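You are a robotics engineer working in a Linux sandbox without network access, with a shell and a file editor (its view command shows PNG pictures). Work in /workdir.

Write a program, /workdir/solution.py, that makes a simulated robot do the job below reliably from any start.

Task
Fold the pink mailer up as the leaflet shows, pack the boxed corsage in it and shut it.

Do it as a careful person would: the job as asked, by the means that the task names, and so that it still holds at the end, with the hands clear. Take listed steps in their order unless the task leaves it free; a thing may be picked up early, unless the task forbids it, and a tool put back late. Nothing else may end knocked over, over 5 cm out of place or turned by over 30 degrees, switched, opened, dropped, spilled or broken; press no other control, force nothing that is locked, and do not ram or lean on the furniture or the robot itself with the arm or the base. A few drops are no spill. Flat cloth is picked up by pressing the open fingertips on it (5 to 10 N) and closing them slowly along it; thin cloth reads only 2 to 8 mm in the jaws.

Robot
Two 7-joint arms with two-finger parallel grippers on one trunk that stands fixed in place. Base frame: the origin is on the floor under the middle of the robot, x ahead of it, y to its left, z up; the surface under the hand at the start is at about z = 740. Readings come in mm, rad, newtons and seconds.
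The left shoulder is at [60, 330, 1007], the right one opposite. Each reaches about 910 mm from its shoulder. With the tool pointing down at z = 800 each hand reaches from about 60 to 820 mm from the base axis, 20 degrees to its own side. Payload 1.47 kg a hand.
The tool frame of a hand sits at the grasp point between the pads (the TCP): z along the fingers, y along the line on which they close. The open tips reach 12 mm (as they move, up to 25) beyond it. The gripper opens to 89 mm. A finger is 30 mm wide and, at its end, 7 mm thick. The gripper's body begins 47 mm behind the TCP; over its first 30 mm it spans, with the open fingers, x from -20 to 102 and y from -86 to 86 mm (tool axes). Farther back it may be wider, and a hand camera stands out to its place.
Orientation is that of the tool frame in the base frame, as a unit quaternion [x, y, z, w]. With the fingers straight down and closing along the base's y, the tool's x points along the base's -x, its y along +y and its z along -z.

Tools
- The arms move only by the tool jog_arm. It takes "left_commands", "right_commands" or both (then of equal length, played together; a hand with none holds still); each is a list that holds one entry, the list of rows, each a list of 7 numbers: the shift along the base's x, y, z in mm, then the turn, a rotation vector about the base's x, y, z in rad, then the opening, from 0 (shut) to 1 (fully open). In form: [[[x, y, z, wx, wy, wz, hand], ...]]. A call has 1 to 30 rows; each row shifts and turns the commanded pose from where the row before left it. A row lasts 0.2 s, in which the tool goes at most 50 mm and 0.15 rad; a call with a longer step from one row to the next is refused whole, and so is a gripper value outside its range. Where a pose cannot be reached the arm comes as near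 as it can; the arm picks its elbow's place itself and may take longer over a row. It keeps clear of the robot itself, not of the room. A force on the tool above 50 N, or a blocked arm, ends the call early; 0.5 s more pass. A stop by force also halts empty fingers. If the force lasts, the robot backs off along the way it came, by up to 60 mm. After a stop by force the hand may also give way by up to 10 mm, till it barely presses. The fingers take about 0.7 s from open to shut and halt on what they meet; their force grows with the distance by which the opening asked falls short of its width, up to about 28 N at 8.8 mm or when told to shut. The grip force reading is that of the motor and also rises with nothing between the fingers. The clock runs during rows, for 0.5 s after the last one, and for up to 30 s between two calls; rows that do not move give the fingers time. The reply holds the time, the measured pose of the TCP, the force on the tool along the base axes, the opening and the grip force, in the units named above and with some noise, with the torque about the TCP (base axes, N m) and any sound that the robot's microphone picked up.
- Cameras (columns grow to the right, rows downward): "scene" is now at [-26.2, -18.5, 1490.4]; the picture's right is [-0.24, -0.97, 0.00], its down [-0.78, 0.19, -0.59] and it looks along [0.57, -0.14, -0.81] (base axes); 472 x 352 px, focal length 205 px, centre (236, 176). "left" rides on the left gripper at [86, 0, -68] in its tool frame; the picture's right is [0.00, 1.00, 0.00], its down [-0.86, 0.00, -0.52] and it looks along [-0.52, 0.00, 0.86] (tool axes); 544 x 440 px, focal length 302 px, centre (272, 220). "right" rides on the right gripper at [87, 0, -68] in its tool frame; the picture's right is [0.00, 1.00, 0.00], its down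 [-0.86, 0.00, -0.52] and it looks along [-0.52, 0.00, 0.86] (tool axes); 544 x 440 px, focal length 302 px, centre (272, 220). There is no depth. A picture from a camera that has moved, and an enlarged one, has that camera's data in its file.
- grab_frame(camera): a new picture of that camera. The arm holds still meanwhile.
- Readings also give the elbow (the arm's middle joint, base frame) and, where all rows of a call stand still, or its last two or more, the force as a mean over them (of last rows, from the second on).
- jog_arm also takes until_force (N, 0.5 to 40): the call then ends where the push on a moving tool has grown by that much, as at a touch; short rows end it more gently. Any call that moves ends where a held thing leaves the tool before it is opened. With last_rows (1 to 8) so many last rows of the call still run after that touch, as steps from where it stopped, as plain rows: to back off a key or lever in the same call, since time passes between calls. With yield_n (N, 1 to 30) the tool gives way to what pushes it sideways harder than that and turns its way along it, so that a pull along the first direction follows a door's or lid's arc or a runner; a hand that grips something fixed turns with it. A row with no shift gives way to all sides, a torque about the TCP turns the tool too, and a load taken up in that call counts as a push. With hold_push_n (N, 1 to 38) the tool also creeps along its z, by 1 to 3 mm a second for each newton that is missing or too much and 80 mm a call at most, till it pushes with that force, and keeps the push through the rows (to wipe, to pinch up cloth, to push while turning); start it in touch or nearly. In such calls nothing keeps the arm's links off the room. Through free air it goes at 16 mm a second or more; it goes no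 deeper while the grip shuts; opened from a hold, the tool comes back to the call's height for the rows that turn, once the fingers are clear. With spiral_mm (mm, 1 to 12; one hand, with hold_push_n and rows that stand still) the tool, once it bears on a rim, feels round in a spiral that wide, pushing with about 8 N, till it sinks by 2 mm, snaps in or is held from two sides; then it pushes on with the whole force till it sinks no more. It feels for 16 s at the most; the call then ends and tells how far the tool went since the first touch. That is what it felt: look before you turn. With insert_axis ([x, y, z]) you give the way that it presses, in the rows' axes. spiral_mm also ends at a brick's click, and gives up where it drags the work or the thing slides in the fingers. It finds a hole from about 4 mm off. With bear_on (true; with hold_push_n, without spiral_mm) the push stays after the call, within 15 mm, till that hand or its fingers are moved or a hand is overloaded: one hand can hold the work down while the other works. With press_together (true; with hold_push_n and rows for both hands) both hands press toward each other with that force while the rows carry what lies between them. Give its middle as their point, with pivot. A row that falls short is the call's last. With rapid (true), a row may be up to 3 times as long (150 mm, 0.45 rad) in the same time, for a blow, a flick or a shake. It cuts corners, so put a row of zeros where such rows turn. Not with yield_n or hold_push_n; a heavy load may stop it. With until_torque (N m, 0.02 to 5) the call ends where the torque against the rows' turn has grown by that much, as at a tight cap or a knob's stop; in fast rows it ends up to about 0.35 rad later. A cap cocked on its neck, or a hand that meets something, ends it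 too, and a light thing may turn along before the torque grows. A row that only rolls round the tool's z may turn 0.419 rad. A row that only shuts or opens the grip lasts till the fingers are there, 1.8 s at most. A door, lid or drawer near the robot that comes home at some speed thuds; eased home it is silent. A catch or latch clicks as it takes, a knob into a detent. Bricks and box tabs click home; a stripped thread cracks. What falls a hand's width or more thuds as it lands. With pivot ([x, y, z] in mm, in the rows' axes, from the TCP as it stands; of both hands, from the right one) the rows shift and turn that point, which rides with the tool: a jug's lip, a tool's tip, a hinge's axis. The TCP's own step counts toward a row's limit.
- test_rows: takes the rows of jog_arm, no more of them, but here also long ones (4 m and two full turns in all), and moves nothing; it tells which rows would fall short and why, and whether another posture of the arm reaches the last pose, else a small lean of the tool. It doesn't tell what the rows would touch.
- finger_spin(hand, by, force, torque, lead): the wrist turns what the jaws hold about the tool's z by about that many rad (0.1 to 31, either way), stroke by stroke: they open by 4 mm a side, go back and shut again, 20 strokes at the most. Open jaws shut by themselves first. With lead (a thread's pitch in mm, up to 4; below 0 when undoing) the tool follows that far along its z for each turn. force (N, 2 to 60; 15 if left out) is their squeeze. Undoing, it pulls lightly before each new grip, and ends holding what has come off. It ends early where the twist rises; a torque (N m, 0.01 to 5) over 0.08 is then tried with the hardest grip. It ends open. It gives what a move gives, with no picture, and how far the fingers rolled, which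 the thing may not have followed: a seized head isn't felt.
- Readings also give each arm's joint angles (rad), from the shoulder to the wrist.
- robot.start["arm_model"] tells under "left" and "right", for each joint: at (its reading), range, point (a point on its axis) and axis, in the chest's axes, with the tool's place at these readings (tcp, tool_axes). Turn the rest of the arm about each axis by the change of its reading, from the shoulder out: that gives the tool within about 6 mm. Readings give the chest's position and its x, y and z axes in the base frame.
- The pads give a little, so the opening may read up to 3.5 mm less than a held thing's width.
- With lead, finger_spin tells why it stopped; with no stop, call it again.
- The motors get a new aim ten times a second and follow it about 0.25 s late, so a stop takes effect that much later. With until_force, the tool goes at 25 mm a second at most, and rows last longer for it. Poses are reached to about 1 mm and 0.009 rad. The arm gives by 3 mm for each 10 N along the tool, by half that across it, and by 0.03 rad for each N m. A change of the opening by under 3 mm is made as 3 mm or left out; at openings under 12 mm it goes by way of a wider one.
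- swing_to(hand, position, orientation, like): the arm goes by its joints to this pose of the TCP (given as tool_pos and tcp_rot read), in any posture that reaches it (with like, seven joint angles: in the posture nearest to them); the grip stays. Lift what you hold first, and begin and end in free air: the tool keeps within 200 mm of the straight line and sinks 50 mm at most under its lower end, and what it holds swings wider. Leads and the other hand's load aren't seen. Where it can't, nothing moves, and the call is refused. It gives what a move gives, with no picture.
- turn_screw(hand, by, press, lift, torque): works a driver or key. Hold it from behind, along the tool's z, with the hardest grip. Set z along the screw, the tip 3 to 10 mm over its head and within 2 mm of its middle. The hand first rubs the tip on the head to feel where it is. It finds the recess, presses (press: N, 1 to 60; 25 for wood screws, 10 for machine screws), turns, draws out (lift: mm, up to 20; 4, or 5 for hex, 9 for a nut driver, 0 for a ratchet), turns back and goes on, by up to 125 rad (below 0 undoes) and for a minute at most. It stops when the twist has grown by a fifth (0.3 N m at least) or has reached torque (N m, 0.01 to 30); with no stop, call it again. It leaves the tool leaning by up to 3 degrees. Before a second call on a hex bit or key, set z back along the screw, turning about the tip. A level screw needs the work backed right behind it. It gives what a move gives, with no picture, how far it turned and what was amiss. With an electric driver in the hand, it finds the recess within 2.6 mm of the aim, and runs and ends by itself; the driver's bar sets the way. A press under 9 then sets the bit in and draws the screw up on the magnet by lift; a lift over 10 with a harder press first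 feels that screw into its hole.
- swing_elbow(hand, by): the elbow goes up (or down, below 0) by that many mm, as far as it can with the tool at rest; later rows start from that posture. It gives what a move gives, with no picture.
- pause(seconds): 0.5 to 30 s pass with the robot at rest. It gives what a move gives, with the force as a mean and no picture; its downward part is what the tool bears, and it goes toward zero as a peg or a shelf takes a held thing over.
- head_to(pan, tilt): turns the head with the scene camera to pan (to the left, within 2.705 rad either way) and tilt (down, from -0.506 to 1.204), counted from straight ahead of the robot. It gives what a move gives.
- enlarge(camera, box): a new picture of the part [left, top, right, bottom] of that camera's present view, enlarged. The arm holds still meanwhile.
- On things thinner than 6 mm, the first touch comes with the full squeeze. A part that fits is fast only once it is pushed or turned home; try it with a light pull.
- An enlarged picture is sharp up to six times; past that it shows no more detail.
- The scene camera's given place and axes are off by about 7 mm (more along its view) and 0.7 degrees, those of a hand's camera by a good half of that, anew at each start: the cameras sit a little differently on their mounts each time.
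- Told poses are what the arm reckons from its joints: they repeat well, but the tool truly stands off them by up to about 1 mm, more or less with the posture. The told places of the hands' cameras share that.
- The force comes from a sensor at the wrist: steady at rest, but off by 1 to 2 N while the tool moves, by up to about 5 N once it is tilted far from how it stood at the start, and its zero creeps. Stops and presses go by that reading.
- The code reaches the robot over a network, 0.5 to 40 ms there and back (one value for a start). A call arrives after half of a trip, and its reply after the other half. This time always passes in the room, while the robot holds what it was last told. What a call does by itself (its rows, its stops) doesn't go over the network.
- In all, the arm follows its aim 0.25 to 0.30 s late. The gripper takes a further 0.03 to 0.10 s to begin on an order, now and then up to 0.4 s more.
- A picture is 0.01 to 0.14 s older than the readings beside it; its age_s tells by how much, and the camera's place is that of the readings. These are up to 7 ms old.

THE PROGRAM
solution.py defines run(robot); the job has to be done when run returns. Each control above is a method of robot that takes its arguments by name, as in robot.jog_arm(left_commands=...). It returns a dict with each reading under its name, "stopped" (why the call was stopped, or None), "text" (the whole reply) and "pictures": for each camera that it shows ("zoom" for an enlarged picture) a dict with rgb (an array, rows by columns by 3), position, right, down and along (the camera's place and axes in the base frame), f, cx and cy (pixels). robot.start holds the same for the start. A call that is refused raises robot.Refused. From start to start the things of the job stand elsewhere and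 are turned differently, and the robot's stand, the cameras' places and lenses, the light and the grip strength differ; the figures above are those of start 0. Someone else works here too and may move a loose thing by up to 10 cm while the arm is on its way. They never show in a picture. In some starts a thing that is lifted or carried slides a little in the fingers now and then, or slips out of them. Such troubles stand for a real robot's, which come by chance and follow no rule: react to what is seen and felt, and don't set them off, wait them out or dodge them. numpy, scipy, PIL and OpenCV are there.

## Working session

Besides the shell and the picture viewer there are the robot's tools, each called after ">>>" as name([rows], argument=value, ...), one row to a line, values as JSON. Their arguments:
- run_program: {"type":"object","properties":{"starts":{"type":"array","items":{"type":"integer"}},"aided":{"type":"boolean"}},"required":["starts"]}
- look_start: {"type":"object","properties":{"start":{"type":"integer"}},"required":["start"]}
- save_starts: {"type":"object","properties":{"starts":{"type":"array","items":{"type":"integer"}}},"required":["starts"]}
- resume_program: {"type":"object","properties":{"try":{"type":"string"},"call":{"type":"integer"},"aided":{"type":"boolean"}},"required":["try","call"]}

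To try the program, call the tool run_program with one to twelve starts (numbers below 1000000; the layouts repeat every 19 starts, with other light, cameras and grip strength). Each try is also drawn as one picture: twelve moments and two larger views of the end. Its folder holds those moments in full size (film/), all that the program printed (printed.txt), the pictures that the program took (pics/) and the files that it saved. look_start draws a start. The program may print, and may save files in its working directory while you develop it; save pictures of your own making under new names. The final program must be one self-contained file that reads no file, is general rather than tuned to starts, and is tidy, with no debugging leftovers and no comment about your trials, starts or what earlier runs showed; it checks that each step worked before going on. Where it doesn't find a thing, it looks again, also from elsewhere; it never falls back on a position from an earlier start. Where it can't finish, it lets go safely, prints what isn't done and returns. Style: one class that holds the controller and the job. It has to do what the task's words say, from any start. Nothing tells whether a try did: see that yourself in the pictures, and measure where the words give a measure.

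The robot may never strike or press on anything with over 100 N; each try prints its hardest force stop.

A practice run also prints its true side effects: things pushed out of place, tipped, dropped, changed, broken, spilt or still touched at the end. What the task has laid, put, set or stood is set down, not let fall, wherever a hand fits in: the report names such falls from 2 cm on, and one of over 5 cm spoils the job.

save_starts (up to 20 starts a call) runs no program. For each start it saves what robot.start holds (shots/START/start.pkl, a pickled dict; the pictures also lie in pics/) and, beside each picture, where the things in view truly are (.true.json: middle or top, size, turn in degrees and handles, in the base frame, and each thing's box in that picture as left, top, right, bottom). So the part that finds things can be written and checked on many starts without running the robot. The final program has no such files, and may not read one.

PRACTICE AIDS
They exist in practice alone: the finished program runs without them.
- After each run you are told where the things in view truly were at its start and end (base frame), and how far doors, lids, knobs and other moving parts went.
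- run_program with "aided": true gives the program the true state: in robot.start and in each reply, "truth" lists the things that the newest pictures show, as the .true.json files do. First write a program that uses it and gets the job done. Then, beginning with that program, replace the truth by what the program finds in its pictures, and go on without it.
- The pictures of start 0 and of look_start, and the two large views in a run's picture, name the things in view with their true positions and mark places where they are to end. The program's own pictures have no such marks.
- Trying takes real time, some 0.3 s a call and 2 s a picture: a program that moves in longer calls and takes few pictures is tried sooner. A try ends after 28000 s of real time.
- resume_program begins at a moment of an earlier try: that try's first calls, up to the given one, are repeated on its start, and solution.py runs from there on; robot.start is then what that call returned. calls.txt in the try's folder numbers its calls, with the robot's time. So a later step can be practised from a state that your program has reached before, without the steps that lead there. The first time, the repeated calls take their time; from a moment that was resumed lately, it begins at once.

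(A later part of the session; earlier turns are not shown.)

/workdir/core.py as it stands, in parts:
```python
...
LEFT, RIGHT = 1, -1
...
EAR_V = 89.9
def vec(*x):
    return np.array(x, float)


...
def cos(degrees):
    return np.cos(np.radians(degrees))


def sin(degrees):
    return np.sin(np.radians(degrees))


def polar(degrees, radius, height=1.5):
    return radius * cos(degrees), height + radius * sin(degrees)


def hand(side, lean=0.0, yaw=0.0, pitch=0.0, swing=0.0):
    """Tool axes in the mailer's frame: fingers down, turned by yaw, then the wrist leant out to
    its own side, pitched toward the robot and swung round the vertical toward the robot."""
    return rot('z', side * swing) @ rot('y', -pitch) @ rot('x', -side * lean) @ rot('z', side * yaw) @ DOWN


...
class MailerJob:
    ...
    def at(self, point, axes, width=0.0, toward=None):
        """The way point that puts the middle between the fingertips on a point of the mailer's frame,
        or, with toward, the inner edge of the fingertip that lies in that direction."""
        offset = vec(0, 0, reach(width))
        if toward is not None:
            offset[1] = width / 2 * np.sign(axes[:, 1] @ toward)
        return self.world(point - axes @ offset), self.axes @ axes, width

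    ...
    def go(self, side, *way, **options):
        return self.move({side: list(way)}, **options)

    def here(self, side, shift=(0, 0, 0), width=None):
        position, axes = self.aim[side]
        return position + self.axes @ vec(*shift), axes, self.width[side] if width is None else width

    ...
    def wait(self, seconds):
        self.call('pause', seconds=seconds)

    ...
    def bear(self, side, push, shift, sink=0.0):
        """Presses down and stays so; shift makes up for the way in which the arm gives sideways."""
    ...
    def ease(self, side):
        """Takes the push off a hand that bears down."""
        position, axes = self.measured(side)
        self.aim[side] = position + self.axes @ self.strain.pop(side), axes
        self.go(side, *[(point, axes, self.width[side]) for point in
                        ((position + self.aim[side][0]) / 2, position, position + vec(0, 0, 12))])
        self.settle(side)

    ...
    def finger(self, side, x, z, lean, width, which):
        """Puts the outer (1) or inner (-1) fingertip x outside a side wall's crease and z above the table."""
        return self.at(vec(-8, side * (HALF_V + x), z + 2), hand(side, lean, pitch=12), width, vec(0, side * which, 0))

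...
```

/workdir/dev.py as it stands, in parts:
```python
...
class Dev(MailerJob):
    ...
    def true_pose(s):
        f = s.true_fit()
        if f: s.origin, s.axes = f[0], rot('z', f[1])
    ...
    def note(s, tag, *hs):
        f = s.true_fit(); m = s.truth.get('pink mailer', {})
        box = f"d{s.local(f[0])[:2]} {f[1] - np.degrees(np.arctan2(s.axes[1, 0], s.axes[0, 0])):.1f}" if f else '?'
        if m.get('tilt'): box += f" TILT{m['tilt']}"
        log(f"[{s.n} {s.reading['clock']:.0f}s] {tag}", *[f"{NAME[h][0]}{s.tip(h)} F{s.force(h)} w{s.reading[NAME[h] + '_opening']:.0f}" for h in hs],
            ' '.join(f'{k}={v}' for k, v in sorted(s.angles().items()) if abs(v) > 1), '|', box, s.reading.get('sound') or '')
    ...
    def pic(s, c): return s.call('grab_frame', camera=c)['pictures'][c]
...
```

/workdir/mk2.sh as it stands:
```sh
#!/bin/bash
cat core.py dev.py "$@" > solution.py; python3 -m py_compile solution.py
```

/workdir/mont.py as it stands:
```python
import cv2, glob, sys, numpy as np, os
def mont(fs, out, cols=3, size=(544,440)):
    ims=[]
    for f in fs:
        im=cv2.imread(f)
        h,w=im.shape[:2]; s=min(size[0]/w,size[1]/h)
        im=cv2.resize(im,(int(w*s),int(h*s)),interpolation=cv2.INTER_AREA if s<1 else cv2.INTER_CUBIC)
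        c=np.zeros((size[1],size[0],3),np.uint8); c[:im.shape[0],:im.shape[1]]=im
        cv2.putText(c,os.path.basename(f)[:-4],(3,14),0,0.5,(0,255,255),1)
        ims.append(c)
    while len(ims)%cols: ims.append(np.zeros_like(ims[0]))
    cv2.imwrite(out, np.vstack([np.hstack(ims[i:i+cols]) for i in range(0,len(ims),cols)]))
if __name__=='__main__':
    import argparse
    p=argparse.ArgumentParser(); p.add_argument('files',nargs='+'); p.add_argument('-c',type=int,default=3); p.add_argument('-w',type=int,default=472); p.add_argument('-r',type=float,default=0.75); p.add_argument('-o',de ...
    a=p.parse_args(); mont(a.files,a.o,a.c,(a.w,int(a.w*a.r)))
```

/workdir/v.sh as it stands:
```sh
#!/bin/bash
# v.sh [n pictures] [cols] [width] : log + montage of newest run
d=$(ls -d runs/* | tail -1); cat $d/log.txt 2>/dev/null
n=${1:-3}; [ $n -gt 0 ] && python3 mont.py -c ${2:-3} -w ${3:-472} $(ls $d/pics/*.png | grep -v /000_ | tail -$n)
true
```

```bash
cd /workdir && ./v.sh 8 4 400 | sed 's/ rbe=.. rfe=..//'
```

```text
[85 164s] start l[-10.7 223.2 123.1] F[ 0.1 -0.3  0.2] w34 r[ -0.2 -91.3  22.2] F[0.7 0.5 1.8] w3 bw=74 fw=75 lfe=79 lid=7 liw=35 low=32 lwt=2 | d[0. 0.] 0.0 
[86 167s] upright l[ -7.9 101.   63.2] F[-0.   0.9 -0.9] w0 bw=74 fw=75 lbe=88 lfe=88 liw=35 low=86 lwt=3 | d[-0.3 -2.6] 0.4 
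[87 170s] pressed r[  0.6 -91.2   4.7] F[-2.1  0.7 27.5] w3 bw=92 fw=92 lbe=89 lfe=89 liw=35 llw=-3 low=86 lwt=3 | d[-0.3 -1.2] 0.4 
[89 171s] over l[-7.7 94.2 76.5] F[-0.1  4.5  0.3] w0 fw=92 lbe=89 lfe=89 liw=34 llw=-4 low=88 lwt=3 | d[0. 0.] 0.0 
[91 172s] spiral 100 l[-7.7 88.  77.6] F[-0.5  6.9  1.8] w0 fw=92 lbe=90 lfe=90 liw=38 llw=-4 low=90 lwt=6 | d[ 0.  -0.3] -0.0 
[92 172s] spiral 120 l[-7.5 82.5 78. ] F[0.4 3.6 2.5] w0 fw=92 lbe=90 lfe=90 liw=48 llw=-4 low=90 lwt=8 | d[ 0.  -0.3] -0.0 
[93 173s] spiral 140 l[-7.1 75.2 78.3] F[0.2 4.4 3.5] w0 fw=92 lbe=90 lfe=90 liw=57 llw=-3 low=90 lwt=12 | d[ 0.  -0.3] -0.0 
[95 174s] spiral 160 l[-7.4 69.  74.4] F[-0.2  3.4  5.3] w0 fw=92 lbe=90 lfe=90 liw=70 llw=-3 low=90 lwt=14 | d[ 0.  -0.3] -0.0 
[96 175s] spiral 180 l[-7.6 63.  66.4] F[ 0.3 -0.4  4.4] w0 fw=92 lbe=90 lfe=90 liw=89 llw=-4 low=90 lwt=15 | d[ 0.  -0.3] -0.0 
[98 176s] spiral 200 l[-7.  61.3 57.8] F[ 0.1 -1.2  5.4] w0 fw=92 lbe=90 lfe=90 lid=2 liw=105 llw=-4 low=90 lwt=15 | d[ 0.  -0.3] -0.0 
[99 176s] spiral 220 l[-7.7 63.4 49.2] F[ 0.1 -2.   5.1] w0 fw=92 lbe=90 lfe=90 lid=2 liw=122 llw=-4 low=90 lwt=16 | d[ 0.  -0.3] -0.0 
[100 177s] spiral 235 l[-7.6 66.3 41.9] F[-0.2 -4.2  6. ] w0 bw=91 fw=92 lbe=90 lfe=90 liw=138 llw=-4 low=90 lwt=16 | d[ 0.1 -0.2] -0.0 
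[103 183s] back l[-7.7 62.5 74.6] F[ 0.5 -0.3  0.4] w0 fw=92 lbe=89 lfe=89 lid=4 liw=102 low=65 lwt=6 | d[ 0.  -0.3] -0.0 
[104 184s] open l[-7.  80.7 67.6] F[-0.1 -0.2  2.8] w38 bw=92 fw=92 lbe=88 lfe=88 liw=116 low=40 lwt=8 | d[ 0.1 -0.2] -0.0 
[106 185s] down l[-4.7 82.6 57.3] F[1.2 6.4 7. ] w38 fw=92 lbe=105 lfe=106 liw=114 low=46 lwt=8 | d[ 0.  -0.3] -0.0 
[107 186s] down l[-5.6 81.  45.2] F[2.4 1.6 4.3] w35 fw=92 lbe=101 lfe=102 liw=113 low=48 lwt=8 | d[ 0.  -0.3] -0.0 
[108 188s] down l[-5.4 82.4 38.1] F[2.2 1.3 8. ] w32 fw=92 lbe=100 lfe=100 liw=113 low=50 lwt=8 | d[ 0.  -0.3] -0.0 
OFF 110 left [ 2.7 -1.4  6.8] 0.006 [ 1.3  0.3 16.5] 
[110 188s] closing l[-5.4 84.6 37.3] F[ 1.3  0.3 16.5] w32 bw=92 fw=92 lbe=99 lfe=99 liw=113 low=50 lwt=8 | d[ 0.1 -0.2] -0.0 
OFF 111 left [ 3.5 -2.8  7.3] 0.011 [ 2.7 -4.9 16.3] 
[111 190s] closing l[-4.5 85.2 34.8] F[ 2.7 -4.9 16.3] w34 bw=92 fw=92 lbe=96 lfe=96 liw=113 low=49 lwt=8 | d[ 0.1 -0.2] -0.0 
[112 191s] pinched l[-5.4 88.4 27.3] F[ 4.  -4.1  6.7] w34 bw=92 fw=92 lbe=88 lfe=88 liw=114 low=44 lwt=8 | d[-0.1 -0.2] 0.2 
STOP 113 stopped in row 5 (left hand): the held thing left the tool; the commanded pose is now the measured one
[113 193s] push 25 l[-7.7 91.  22.4] F[-1.5  0.7  5.9] w30 bw=92 fw=92 lbe=88 lfe=88 liw=115 low=41 lwt=8 | d[-0.1 -0.2] 0.2 
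OFF 115 left [ 1.8 -2.7  8.6] 0.002 [-2.4 -0.   0.6] 
[116 195s] opened l[-4.1 87.6 44.2] F[ 0.  -2.4  2.3] w32 bw=92 fw=92 lbe=87 lfe=87 liw=121 low=30 lwt=8 | d[ 0.7 -0.2] -0.2 
```

View /workdir/pics/z.png

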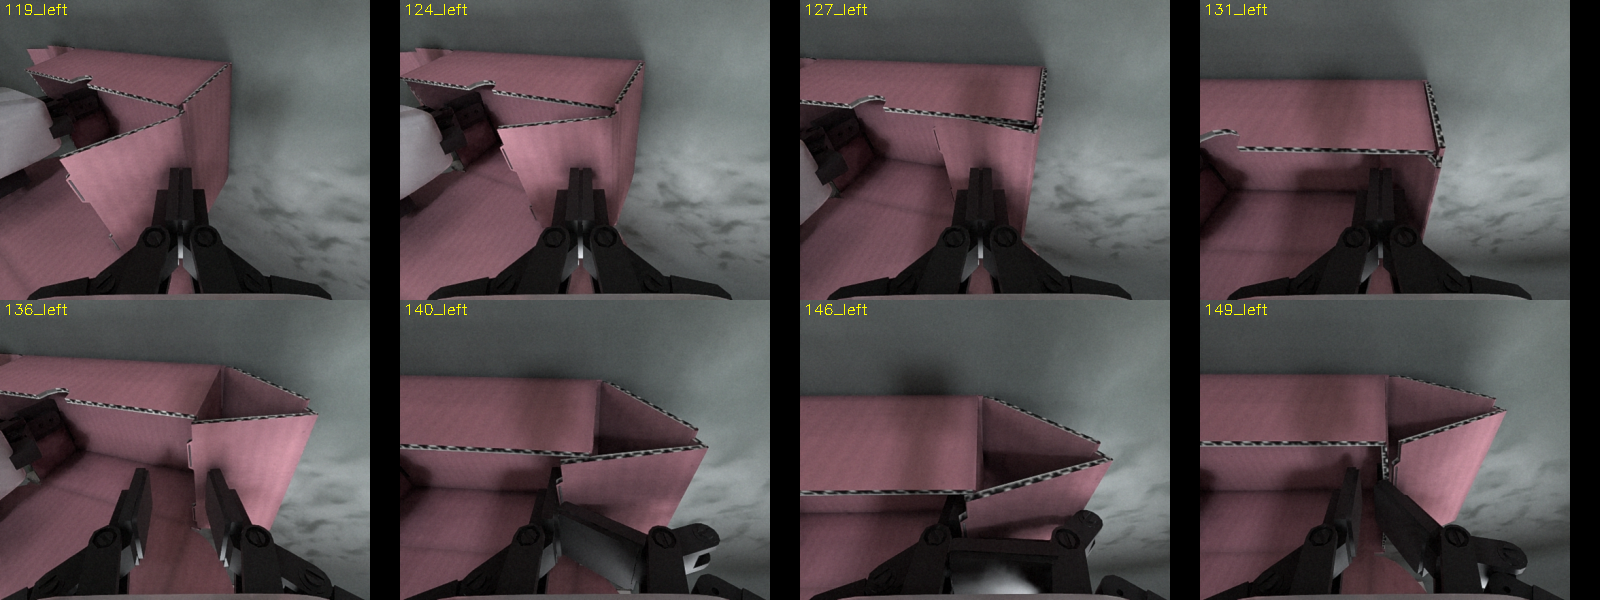

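```bash
cd /workdir
cat > t3.py <<'E'
START=84
def main(j):
    j.width[RIGHT]=0; j.width[LEFT]=34
    j.pic('left'); j.true_pose(); j.note('start',LEFT,RIGHT)
    s=LEFT
    def F(x,z,lean=35): return j.finger(s,x,z,lean,0,1)
    def L(x,z): return F(x+7*cos(35),z-7*sin(35))
    j.go(s,F(120,90),L(*polar(22,80)),*[L(*polar(a,r)) for a,r in ((25,62),(40,61),(55,61),(70,61),(80,61),(88,61))]); j.note('upright',s)
    j.bear(-s,28,vec(-2,-s*6,0),14); j.pic('left'); j.true_pose()
    j.go(s,L(2,69.5),F(1.8,69.5)); j.note('over',s)
    for x,z,lean in ((-6,65,35),(-15,61,33),(-17,56,26),(-16,52,17),(-12,48,6)):
        j.go(s,F(x,z,lean)); j.note(f'press {x} {z}',s)
        if z in (56,48): j.pic('left')
    j.wait(6); j.note('held',s)
    def O(x,z,lean,w): return j.finger(s,x,z,lean,w,1)
    j.go(s,F(-6,66,10),F(0,85,20),O(50,80,35,50),O(50,60,35,50)); j.note('free',s); j.pic('left')
    j.go(s,O(48,36,35,50),*[O(*polar(a,50),35,50) for a in (50,62,75,87)]); j.note('upright',s); j.pic('left')
    for z,lean,w in ((48,20,42),(42,10,36),(32,0,28),(28,0,20),(25,0,14)):
        j.go(s,*[O(2,z,lean,w)]*2); j.note('down',s)
        if z==32: j.pic('left')
    j.go(s,*[j.at(vec(-8,s*EAR_V,24),hand(s,pitch=12),0)]*4); j.note('pinched',s)
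    P=dict(insert_axis=[0,0,-1],bear_on=True)
    j.go(s,*[j.here(s,(-3,3,0))]*5,hold_push_n=30,**P); j.note('push 30',s)
    j.pic('left')
    j.strain[s]=vec(-3,3,-11); j.ease(s); j.go(s,j.here(s,width=30),j.here(s,width=30)); j.note('opened',LEFT); j.pic('left')
E
./mk2.sh t3.py
```

```text
(no output)
```

>>> resume_program(try="031_start3", call=84, aided=true)

```text
start 3: the program ran to its end; ended at 191 s after 24 calls; force stops 1, the hardest at 50 N; side effects: mailer is still touched; mailer right front ear is still touched; mailer right back ear is still touched; mailer right side is still touched; mailer left side is still touched; mailer left inner is still touched; picture: runs/040_start3/film.png
truly, at the start (base frame, mm): pink mailer middle [344.0, 89.0, 741.0], turned -97.0 degrees; boxed corsage middle [502.0, -124.0, 757.0], turned 157.0 degrees; pink mailer inside top [348.0, 88.0, 743.0], turned -97.0 degrees; pink mailer right back ear middle [413.0, -36.0, 741.0], turned to 0.0 degrees (shut 90.0, open 0.0); pink mailer right lid wing middle [501.0, -35.0, 741.0], turned to 0.0 degrees (shut 90.0, open 0.0); pink mailer right inner wall middle [320.0, -98.0, 741.0], turned to 0.0 degrees (shut 90.0, open 0.0); pink mailer right wall top middle [324.0, -66.0, 741.0], turned to 0.0 degrees (shut 90.0, open 0.0); pink mailer right outer wall middle [328.0, -33.0, 741.0], turned to -0.0 degrees (shut 90.0, open 0.0); pink mailer left inner wall middle [367.0, 275.0, 741.0], turned to 0.0 degrees (shut 90.0, open 0.0); pink mailer left wall top middle [363.0, 243.0, 741.0], turned to 0.0 degrees (shut 90.0, open 0.0); pink mailer left outer wall middle [359.0, 211.0, 741.0], turned to -0.0 degrees (shut 90.0, open 0.0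); pink mailer left back ear middle [442.0, 192.0, 741.0], turned to 0.0 degrees (shut 90.0, open 0.0); pink mailer left front ear middle [274.0, 213.0, 741.0], turned to -0.0 degrees (shut 90.0, open 0.0); pink mailer lid middle [513.0, 67.0, 741.0], turned to -0.0 degrees (shut 90.0, open 0.0); pink mailer back wall middle [429.0, 78.0, 741.0], turned to -0.0 degrees (shut 90.0, open 0.0); pink mailer left lid wing middle [527.0, 170.0, 741.0], turned to 0.0 degrees (shut 90.0, open 0.0)
truly, at the end (base frame, mm): pink mailer middle [353.0, 94.0, 742.0], turned -93.0 degrees; boxed corsage middle [502.0, -124.0, 757.0], turned 157.0 degrees; pink mailer inside top [357.0, 94.0, 743.0], turned -93.0 degrees; pink mailer left wall top middle [358.0, 184.0, 802.0], turned to 59.1 degrees (shut 90.0, open 0.0); pink mailer left inner wall middle [358.0, 181.0, 775.0], turned to 120.4 degrees (shut 90.0, open 0.0); pink mailer left front ear middle [327.0, 185.0, 769.0], turned to 89.9 degrees (shut 90.0, open 0.0); pink mailer right front ear middle [318.0, 6.0, 769.0], turned to 91.4 degrees (shut 90.0, open 0.0); pink mailer left outer wall middle [358.0, 187.0, 771.0], turned to 90.4 degrees (shut 90.0, open 0.0); pink mailer right back ear middle [380.0, 3.0, 769.0], turned to 91.4 degrees (shut 90.0, open 0.0); pink mailer right outer wall middle [347.0, -29.0, 742.0], turned to 0.2 degrees (shut 90.0, open 0.0); pink mailer right wall top middle [345.0, -62.0, 742.0], turned to 0.3 degrees (shut 90.0, open 0.0); pink mailer left lid wing middle [410.0, 195.0, 856.0], turned to -2.2 degrees (shut 90.0, open 0.0); pink mailer front wall middle [298.0, 97.0, 771.0], turned to 91.5 degrees (shut 90.0, open 0.0); pink mailer right inner wall middle [343.0, -94.0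, 742.0], turned to 0.2 degrees (shut 90.0, open 0.0); pink mailer back wall middle [409.0, 91.0, 771.0], turned to 91.2 degrees (shut 90.0, open 0.0); pink mailer lid middle [404.0, 91.0, 855.0], turned to 3.9 degrees (shut 90.0, open 0.0)
truly, parts that move: pink mailer right back ear turns from 90 (shut) to 0 (open) degrees: 0 at the start, 0 to 91.7 on the way, 91.4 at the end; pink mailer right lid wing turns from 90 (shut) to 0 (open) degrees: 0 at the start, 0 to 1.2 on the way, 1.2 at the end; pink mailer right inner wall turns from 90 (shut) to 0 (open) degrees: 0 at the start, 0 to 0.3 on the way, 0.2 at the end; pink mailer right wall top turns from 90 (shut) to 0 (open) degrees: 0 at the start, 0 to 0.3 on the way, 0.3 at the end; pink mailer right outer wall turns from 90 (shut) to 0 (open) degrees: -0 at the start, -0 to 1.9 on the way, 0.2 at the end; pink mailer left inner wall turns from 90 (shut) to 0 (open) degrees: 0 at the start, 0 to 120.6 on the way, 120.4 at the end; pink mailer left wall top turns from 90 (shut) to 0 (open) degrees: 0 at the start, 0 to 59.1 on the way, 59.1 at the end; pink mailer left outer wall turns from 90 (shut) to 0 (open) degrees: -0 at the start, -0 to 91.3 on the way, 90.4 at the end
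```

```bash
cd /workdir && ./v.sh 8 4 400 | sed 's/ rbe=.. rfe=..//'
```

```text
[85 164s] start l[-10.7 223.2 123.1] F[ 0.1 -0.3  0.2] w34 r[ -0.2 -91.3  22.2] F[0.7 0.5 1.8] w3 bw=74 fw=75 lfe=79 lid=7 liw=35 low=32 lwt=2 | d[0. 0.] 0.0 
[86 167s] upright l[ -8.  101.2  60.8] F[0.3 1.  0.2] w0 bw=74 fw=75 lbe=88 lfe=88 liw=35 low=85 lwt=3 | d[-0.2 -3. ] 0.2 
[87 170s] pressed r[  0.9 -91.3   4.6] F[-0.1 -0.5 27.2] w3 bw=92 fw=92 lbe=89 lfe=89 liw=35 llw=-2 low=86 lwt=3 | d[-0.5 -1.4] 0.6 
[89 171s] over l[-8.2 96.4 71.3] F[-0.2  4.  -2. ] w0 fw=92 lbe=90 lfe=90 liw=28 llw=-4 low=90 lwt=2 row=2 | d[0. 0.] 0.0 TILT1 
OFF 90 left [1.8 6.3 1.9] 0.013 [-1.2 15.6  3.8] 
[90 172s] press -6 65 l[-6.2 93.7 68.7] F[-1.2 15.6  3.8] w0 fw=92 lbe=91 lfe=90 liw=20 llw=-4 low=90 lwt=9 | d[ 1.1 -1.6] -0.6 TILT1 
OFF 91 left [4.2 9.2 3.4] 0.014 [-2.7 23.8 10.3] 
[91 172s] press -15 61 l[-3.8 87.7 66.2] F[-2.7 23.8 10.3] w0 fw=92 lbe=109 lfe=108 liw=20 llw=-3 low=91 lwt=22 | d[ 2.7 -5.6] -0.9 
OFF 92 left [ 4.5 10.3  8. ] 0.008 [-4.5 28.1 23.2] 
[92 173s] press -17 56 l[-3.6 86.6 65.9] F[-4.5 28.1 23.2] w0 fw=92 lbe=114 lfe=114 liw=20 llw=-3 low=91 lwt=28 | d[ 3.  -6.4] -1.3 
OFF 94 left [ 4.8  8.4 11.9] 0.009 [-4.7 27.3 32.9] 
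[94 174s] press -16 52 l[-3.2 85.8 65.8] F[-4.7 27.3 32.9] w0 fw=92 lbe=115 lfe=114 liw=20 llw=-3 low=91 lwt=40 | d[ 3.  -6.7] -1.2 
OFF 95 left [ 4.5  4.  15.7] 0.004 [-5.1 21.  39.9] 
[95 175s] press -12 48 l[-3.6 85.3 65.7] F[-5.1 21.  39.9] w0 fw=92 lbe=115 lfe=114 liw=18 llw=-3 low=91 lwt=53 | d[ 3.  -6.7] -1.2 
[97 182s] held l[-3.4 84.9 65.5] F[-3.6 20.  38.1] w0 bw=91 fw=92 lbe=109 lfe=109 liw=18 llw=-3 low=91 lwt=58 | d[ 3.2 -7.1] -1.2 
[98 184s] free l[-11.3 121.5  76.2] F[ 0.4 -0.8 -0.3] w50 bw=91 fw=92 lbe=90 lfe=90 liw=36 llw=-3 low=90 lwt=43 | d[ 3.  -6.9] -1.2 
[100 185s] upright l[-11.7  74.8  67.5] F[ 0.2 -0.3 -0.3] w50 fw=92 lbe=90 lfe=90 liw=36 llw=-3 low=90 lwt=42 | d[ 3.  -6.7] -1.2 
[102 186s] down l[-9.4 74.6 57.7] F[-0.2 -0.4  1.6] w43 fw=92 lbe=90 lfe=90 liw=55 llw=-3 low=89 lwt=45 | d[ 3.  -6.7] -1.2 
[103 187s] down l[-9.  76.1 48.6] F[-0.7 -2.8  2.6] w36 fw=92 lbe=90 lfe=90 liw=74 llw=-2 low=89 lwt=53 | d[ 3.  -6.7] -1.2 
[104 188s] down l[-8.  80.5 34.7] F[-0.7 -1.9  2. ] w28 fw=92 lbe=90 lfe=90 liw=100 llw=-2 low=90 lwt=57 | d[ 3.  -6.7] -1.2 
[106 190s] down l[-8.5 84.  30.7] F[ 1.  -2.3  2. ] w20 bw=91 fw=92 lbe=90 lfe=90 liw=113 llw=-2 low=90 lwt=57 | d[ 3.  -6.7] -1.2 
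[107 190s] down l[-8.6 85.8 28.2] F[ 0.  -5.2  3.5] w15 bw=91 fw=92 lbe=90 lfe=90 liw=121 llw=-2 low=90 lwt=58 | d[ 2.8 -6.3] -1.0 
STOP 108 stopped in row 2 (right hand): the force on the tool passed its limit at 50 N (the readings are from after the stop); th
    left elbow [ 147.2  542.  1196.1] q [ 99. -51. -81. 162. -83.  54. -97.]
    right elbow [  55.1 -176.1 1261.9] q [ -72.  -24.  128.  138.   28.   26. -144.]
TROUBLE stop
[108 191s] end l[-9.6 84.9 27.4] F[-0.6 -0.4  2.7] w9 r[  2.  -93.5   4.9] F[0.8 0.3 0.6] w3 bw=91 fw=92 lbe=90 lfe=90 liw=120 llw=-2 low=90 lwt=59 | d[ 2.3 -4.6] -0.6 
```

View /workdir/pics/z.png

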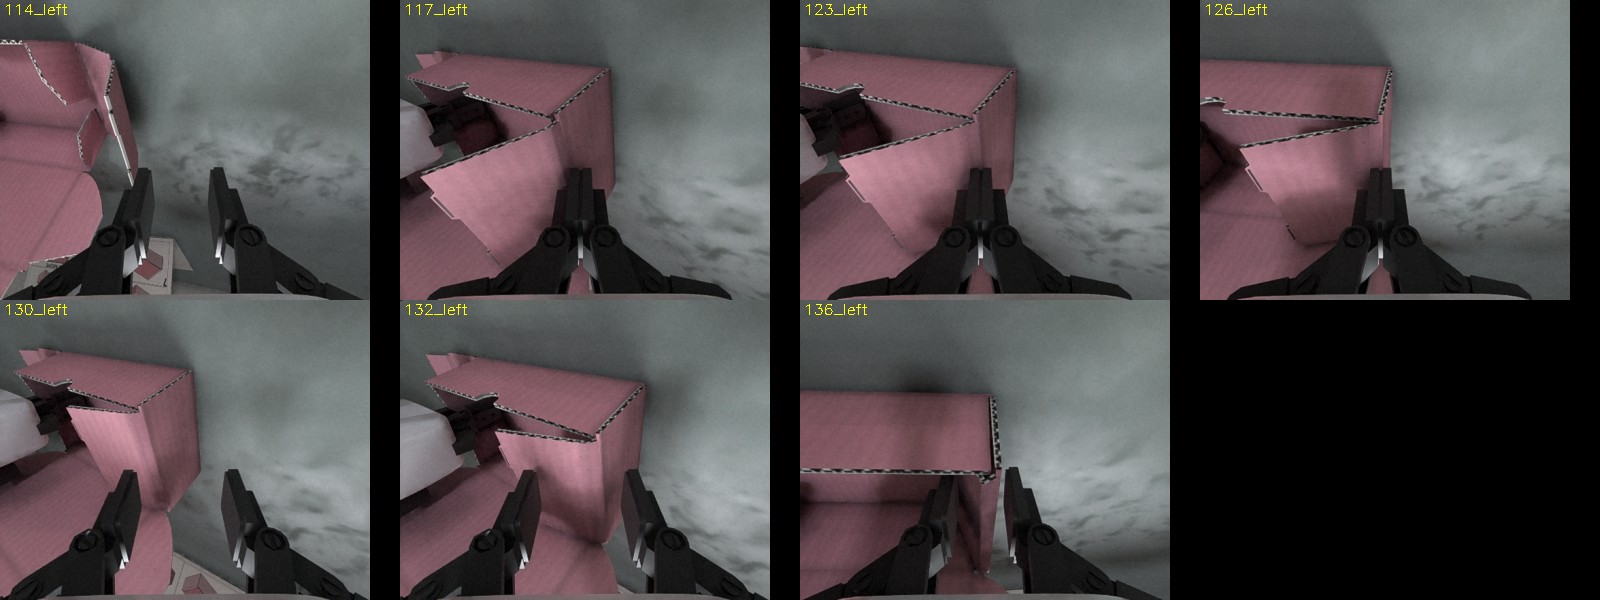

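```bash
cd /workdir
cat > t3.py <<'E'
START=84
def main(j):
    j.width[RIGHT]=0; j.width[LEFT]=34
    j.pic('left'); j.true_pose(); j.note('start',LEFT,RIGHT)
    s=LEFT
    def O(x,z,lean,w): return j.finger(s,x,z,lean,w,1)
    def Q(x,z,lean,w): return j.finger(s,x,z,lean,w,-1)
    j.go(s,O(130,110,35,70),O(105,80,35,70),O(75,30,35,70),*[O(*polar(a,r),35,w) for a,r,w in ((25,56,70),(40,52,65),(55,50,60),(70,50,55),(86,50,50))]); j.note('upright',s); j.pic('left')
    j.bear(-s,22,vec(-2,-s*5,0),14); j.pic('left'); j.true_pose()
    j.go(s,O(1,49,35,42),O(1,53,35,30),O(1,57,35,22),O(1,60,35,16),O(1,60,35,16)); j.note('near',s); j.pic('left')
    for x,z,lean,w in ((-13,64,35,17),(-14.5,58,30,17),(-14,52,22,16),(-12.5,46,14,15),(-12,39,7,15),(-12,30,0,15)):
        j.go(s,*[Q(x,z,lean,w)]*2); j.note(f'die {z}',s)
        if z in (58,46): j.pic('left')
    j.ease(RIGHT)
    j.go(s,*[j.at(vec(-8,s*EAR_V,28),hand(s,pitch=12),0)]*4); j.note('pinched',s)
    P=dict(insert_axis=[0,0,-1],bear_on=True)
    j.go(s,*[j.here(s,(-3,3,0))]*5,hold_push_n=30,**P); j.note('push 30',s)
    j.pic('left')
    j.strain[s]=vec(-3,3,-11); j.ease(s); j.go(s,j.here(s,width=30),j.here(s,width=30)); j.note('opened',LEFT); j.pic('left')
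E
./mk2.sh t3.py
```

```text
(no output)
```

>>> resume_program(try="031_start3", call=84, aided=true)

```text
start 3: the program ran to its end; ended at 178 s after 15 calls; force stops 1, the hardest at 52 N; side effects: mailer right front ear is still touched; mailer right back ear is still touched; mailer left side is still touched; mailer left inner is still touched; picture: runs/041_start3/film.png
truly, at the start (base frame, mm): pink mailer middle [344.0, 89.0, 741.0], turned -97.0 degrees; boxed corsage middle [502.0, -124.0, 757.0], turned 157.0 degrees; pink mailer inside top [348.0, 88.0, 743.0], turned -97.0 degrees; pink mailer right back ear middle [413.0, -36.0, 741.0], turned to 0.0 degrees (shut 90.0, open 0.0); pink mailer right lid wing middle [501.0, -35.0, 741.0], turned to 0.0 degrees (shut 90.0, open 0.0); pink mailer right inner wall middle [320.0, -98.0, 741.0], turned to 0.0 degrees (shut 90.0, open 0.0); pink mailer right wall top middle [324.0, -66.0, 741.0], turned to 0.0 degrees (shut 90.0, open 0.0); pink mailer right outer wall middle [328.0, -33.0, 741.0], turned to -0.0 degrees (shut 90.0, open 0.0); pink mailer left inner wall middle [367.0, 275.0, 741.0], turned to 0.0 degrees (shut 90.0, open 0.0); pink mailer left wall top middle [363.0, 243.0, 741.0], turned to 0.0 degrees (shut 90.0, open 0.0); pink mailer left outer wall middle [359.0, 211.0, 741.0], turned to -0.0 degrees (shut 90.0, open 0.0); pink mailer left back ear middle [442.0, 192.0, 741.0], turned to 0.0 degrees (shut 90.0, open 0.0); pink mailer left front ear middle [274.0, 213.0, 741.0], turned to -0.0 degrees (shut 90.0, open 0.0); pink mailer lid middle [513.0, 67.0, 741.0], turned to -0.0 degrees (shut 90.0, open 0.0); pink mailer back wall middle [429.0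, 78.0, 741.0], turned to -0.0 degrees (shut 90.0, open 0.0); pink mailer left lid wing middle [527.0, 170.0, 741.0], turned to 0.0 degrees (shut 90.0, open 0.0)
truly, at the end (base frame, mm): pink mailer middle [353.0, 87.0, 741.0], turned -94.0 degrees; boxed corsage middle [502.0, -124.0, 757.0], turned 157.0 degrees; pink mailer inside top [357.0, 87.0, 743.0], turned -94.0 degrees; pink mailer left inner wall middle [359.0, 176.0, 836.0], turned to 4.4 degrees (shut 90.0, open 0.0); pink mailer left wall top middle [359.0, 180.0, 804.0], turned to 1.3 degrees (shut 90.0, open 0.0); pink mailer right front ear middle [313.0, 8.0, 771.0], turned to 109.2 degrees (shut 90.0, open 0.0); pink mailer right back ear middle [381.0, 3.0, 771.0], turned to 109.8 degrees (shut 90.0, open 0.0); pink mailer left outer wall middle [359.0, 180.0, 771.0], turned to 90.3 degrees (shut 90.0, open 0.0); pink mailer left front ear middle [326.0, 179.0, 771.0], turned to 89.9 degrees (shut 90.0, open 0.0); pink mailer right outer wall middle [344.0, -36.0, 742.0], turned to 0.0 degrees (shut 90.0, open 0.0); pink mailer left lid wing middle [416.0, 186.0, 856.0], turned to 0.0 degrees (shut 90.0, open 0.0); pink mailer right wall top middle [341.0, -68.0, 742.0], turned to 0.3 degrees (shut 90.0, open 0.0); pink mailer front wall middle [295.0, 91.0, 771.0], turned to 87.6 degrees (shut 90.0, open 0.0); pink mailer back wall middle [411.0, 83.0, 771.0], turned to 86.7 degrees (shut 90.0, open 0.0); pink mailer right lid wing middle [401.0, -20.0, 856.0], turned to 1.2 degrees (shut 90.0, open 0.0); pink mailer lid middle [409.0, 83.0, 855.0], turned to 7.1 degrees (shut 90.0, open 0.0)
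truly, parts that move: pink mailer right back ear turns from 90 (shut) to 0 (open) degrees: 0 at the start, 0 to 109.9 on the way, 109.8 at the end; pink mailer right lid wing turns from 90 (shut) to 0 (open) degrees: 0 at the start, 0 to 1.2 on the way, 1.2 at the end; pink mailer right inner wall turns from 90 (shut) to 0 (open) degrees: 0 at the start, 0 to 0.3 on the way, 0.3 at the end; pink mailer right wall top turns from 90 (shut) to 0 (open) degrees: 0 at the start, 0 to 0.3 on the way, 0.3 at the end; pink mailer right outer wall turns from 90 (shut) to 0 (open) degrees: -0 at the start, -0 to -0 on the way, 0 at the end; pink mailer left inner wall turns from 90 (shut) to 0 (open) degrees: 0 at the start, -19.1 to 34.8 on the way, 4.4 at the end; pink mailer left wall top turns from 90 (shut) to 0 (open) degrees: 0 at the start, -5.9 to 6.6 on the way, 1.3 at the end; pink mailer left outer wall turns from 90 (shut) to 0 (open) degrees: -0 at the start, -0 to 90.5 on the way, 90.3 at the end
```

```bash
cd /workdir && ./v.sh 8 4 400 | sed 's/ rbe=.. rfe=..//'
```

```text
[85 164s] start l[-10.7 223.2 123.1] F[ 0.1 -0.3  0.2] w34 r[ -0.2 -91.3  22.2] F[0.7 0.5 1.8] w3 bw=74 fw=75 lfe=79 lid=7 liw=35 low=32 lwt=2 | d[0. 0.] 0.0 
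OFF 86 left [1.8 2.2 4.7] 0.014 [-1.5  5.3 14.1] 
[86 167s] upright l[-9.2 78.5 71.9] F[-1.5  5.3 14.1] w50 bw=74 fw=75 lbe=85 lfe=85 liw=-4 low=78 lwt=-6 | d[ 0.  -8.2] -0.4 
[88 170s] pressed r[ -0.3 -86.4  11.9] F[-0.3  6.5 21.5] w5 bw=85 fw=86 lbe=88 lfe=88 liw=-18 low=82 lwt=-5 rbe=109 rfe=108 | d[ -0.6 -11.4] -0.3 
[91 173s] near l[-9.  87.5 66.5] F[ 0.1  0.9 -0.3] w16 bw=86 fw=87 lbe=89 lfe=90 liw=-17 low=89 lwt=-4 rbe=110 rfe=109 | d[ 0.6 -0.4] -0.2 
[93 174s] die 64 l[-7.  86.9 61.8] F[-0.9  1.4  2.4] w16 bw=87 fw=88 lbe=90 lfe=90 liw=-19 low=90 lwt=-5 rbe=110 rfe=109 | d[ 0.6 -0.4] -0.2 
[94 175s] die 58 l[-6.8 86.8 60.6] F[-1.6  4.3 12.9] w16 bw=87 fw=88 lbe=90 lfe=90 liw=-19 low=90 rbe=110 rfe=109 | d[ 0.6 -0.4] -0.2 
OFF 96 left [ 1.6 -0.1  8.8] 0.008 [-4.   5.  24.4] 
[96 176s] die 52 l[-5.9 86.4 59.9] F[-4.   5.  24.4] w16 bw=87 fw=88 lbe=90 lfe=90 liw=-16 low=90 lwt=5 rbe=110 rfe=110 | d[ 0.6 -0.4] -0.2 
OFF 97 left [ 2.  -2.3 13.1] 0.013 [-6.2  2.8 36.2] 
[97 177s] die 46 l[-5.8 85.5 59.3] F[-6.2  2.8 36.2] w16 bw=87 fw=88 lbe=90 lfe=90 liw=-7 low=90 lwt=7 rbe=110 rfe=110 | d[ 0.6 -0.4] -0.2 
STOP 99 stopped in row 2 (left hand): the force on the tool passed its limit at 52 N (the readings are from after the stop); the
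    left elbow [  96.   524.9 1228.9] q [  86.  -44.  -72.  163.  -67.   39. -114.]
    right elbow [  56.  -179.  1262.9] q [ -72.  -23.  128.  137.   28.   26. -144.]
TROUBLE stop
[99 178s] end l[-4.9 85.  59.5] F[-1.1  1.2  5.6] w15 r[  1.6 -75.6  10.4] F[-0.2 -2.5  2.4] w6 bw=87 fw=88 lbe=90 lfe=90 liw=4 low=90 rbe=110 rfe=109 | d[ 2.1 -1.5] -0.6 
```

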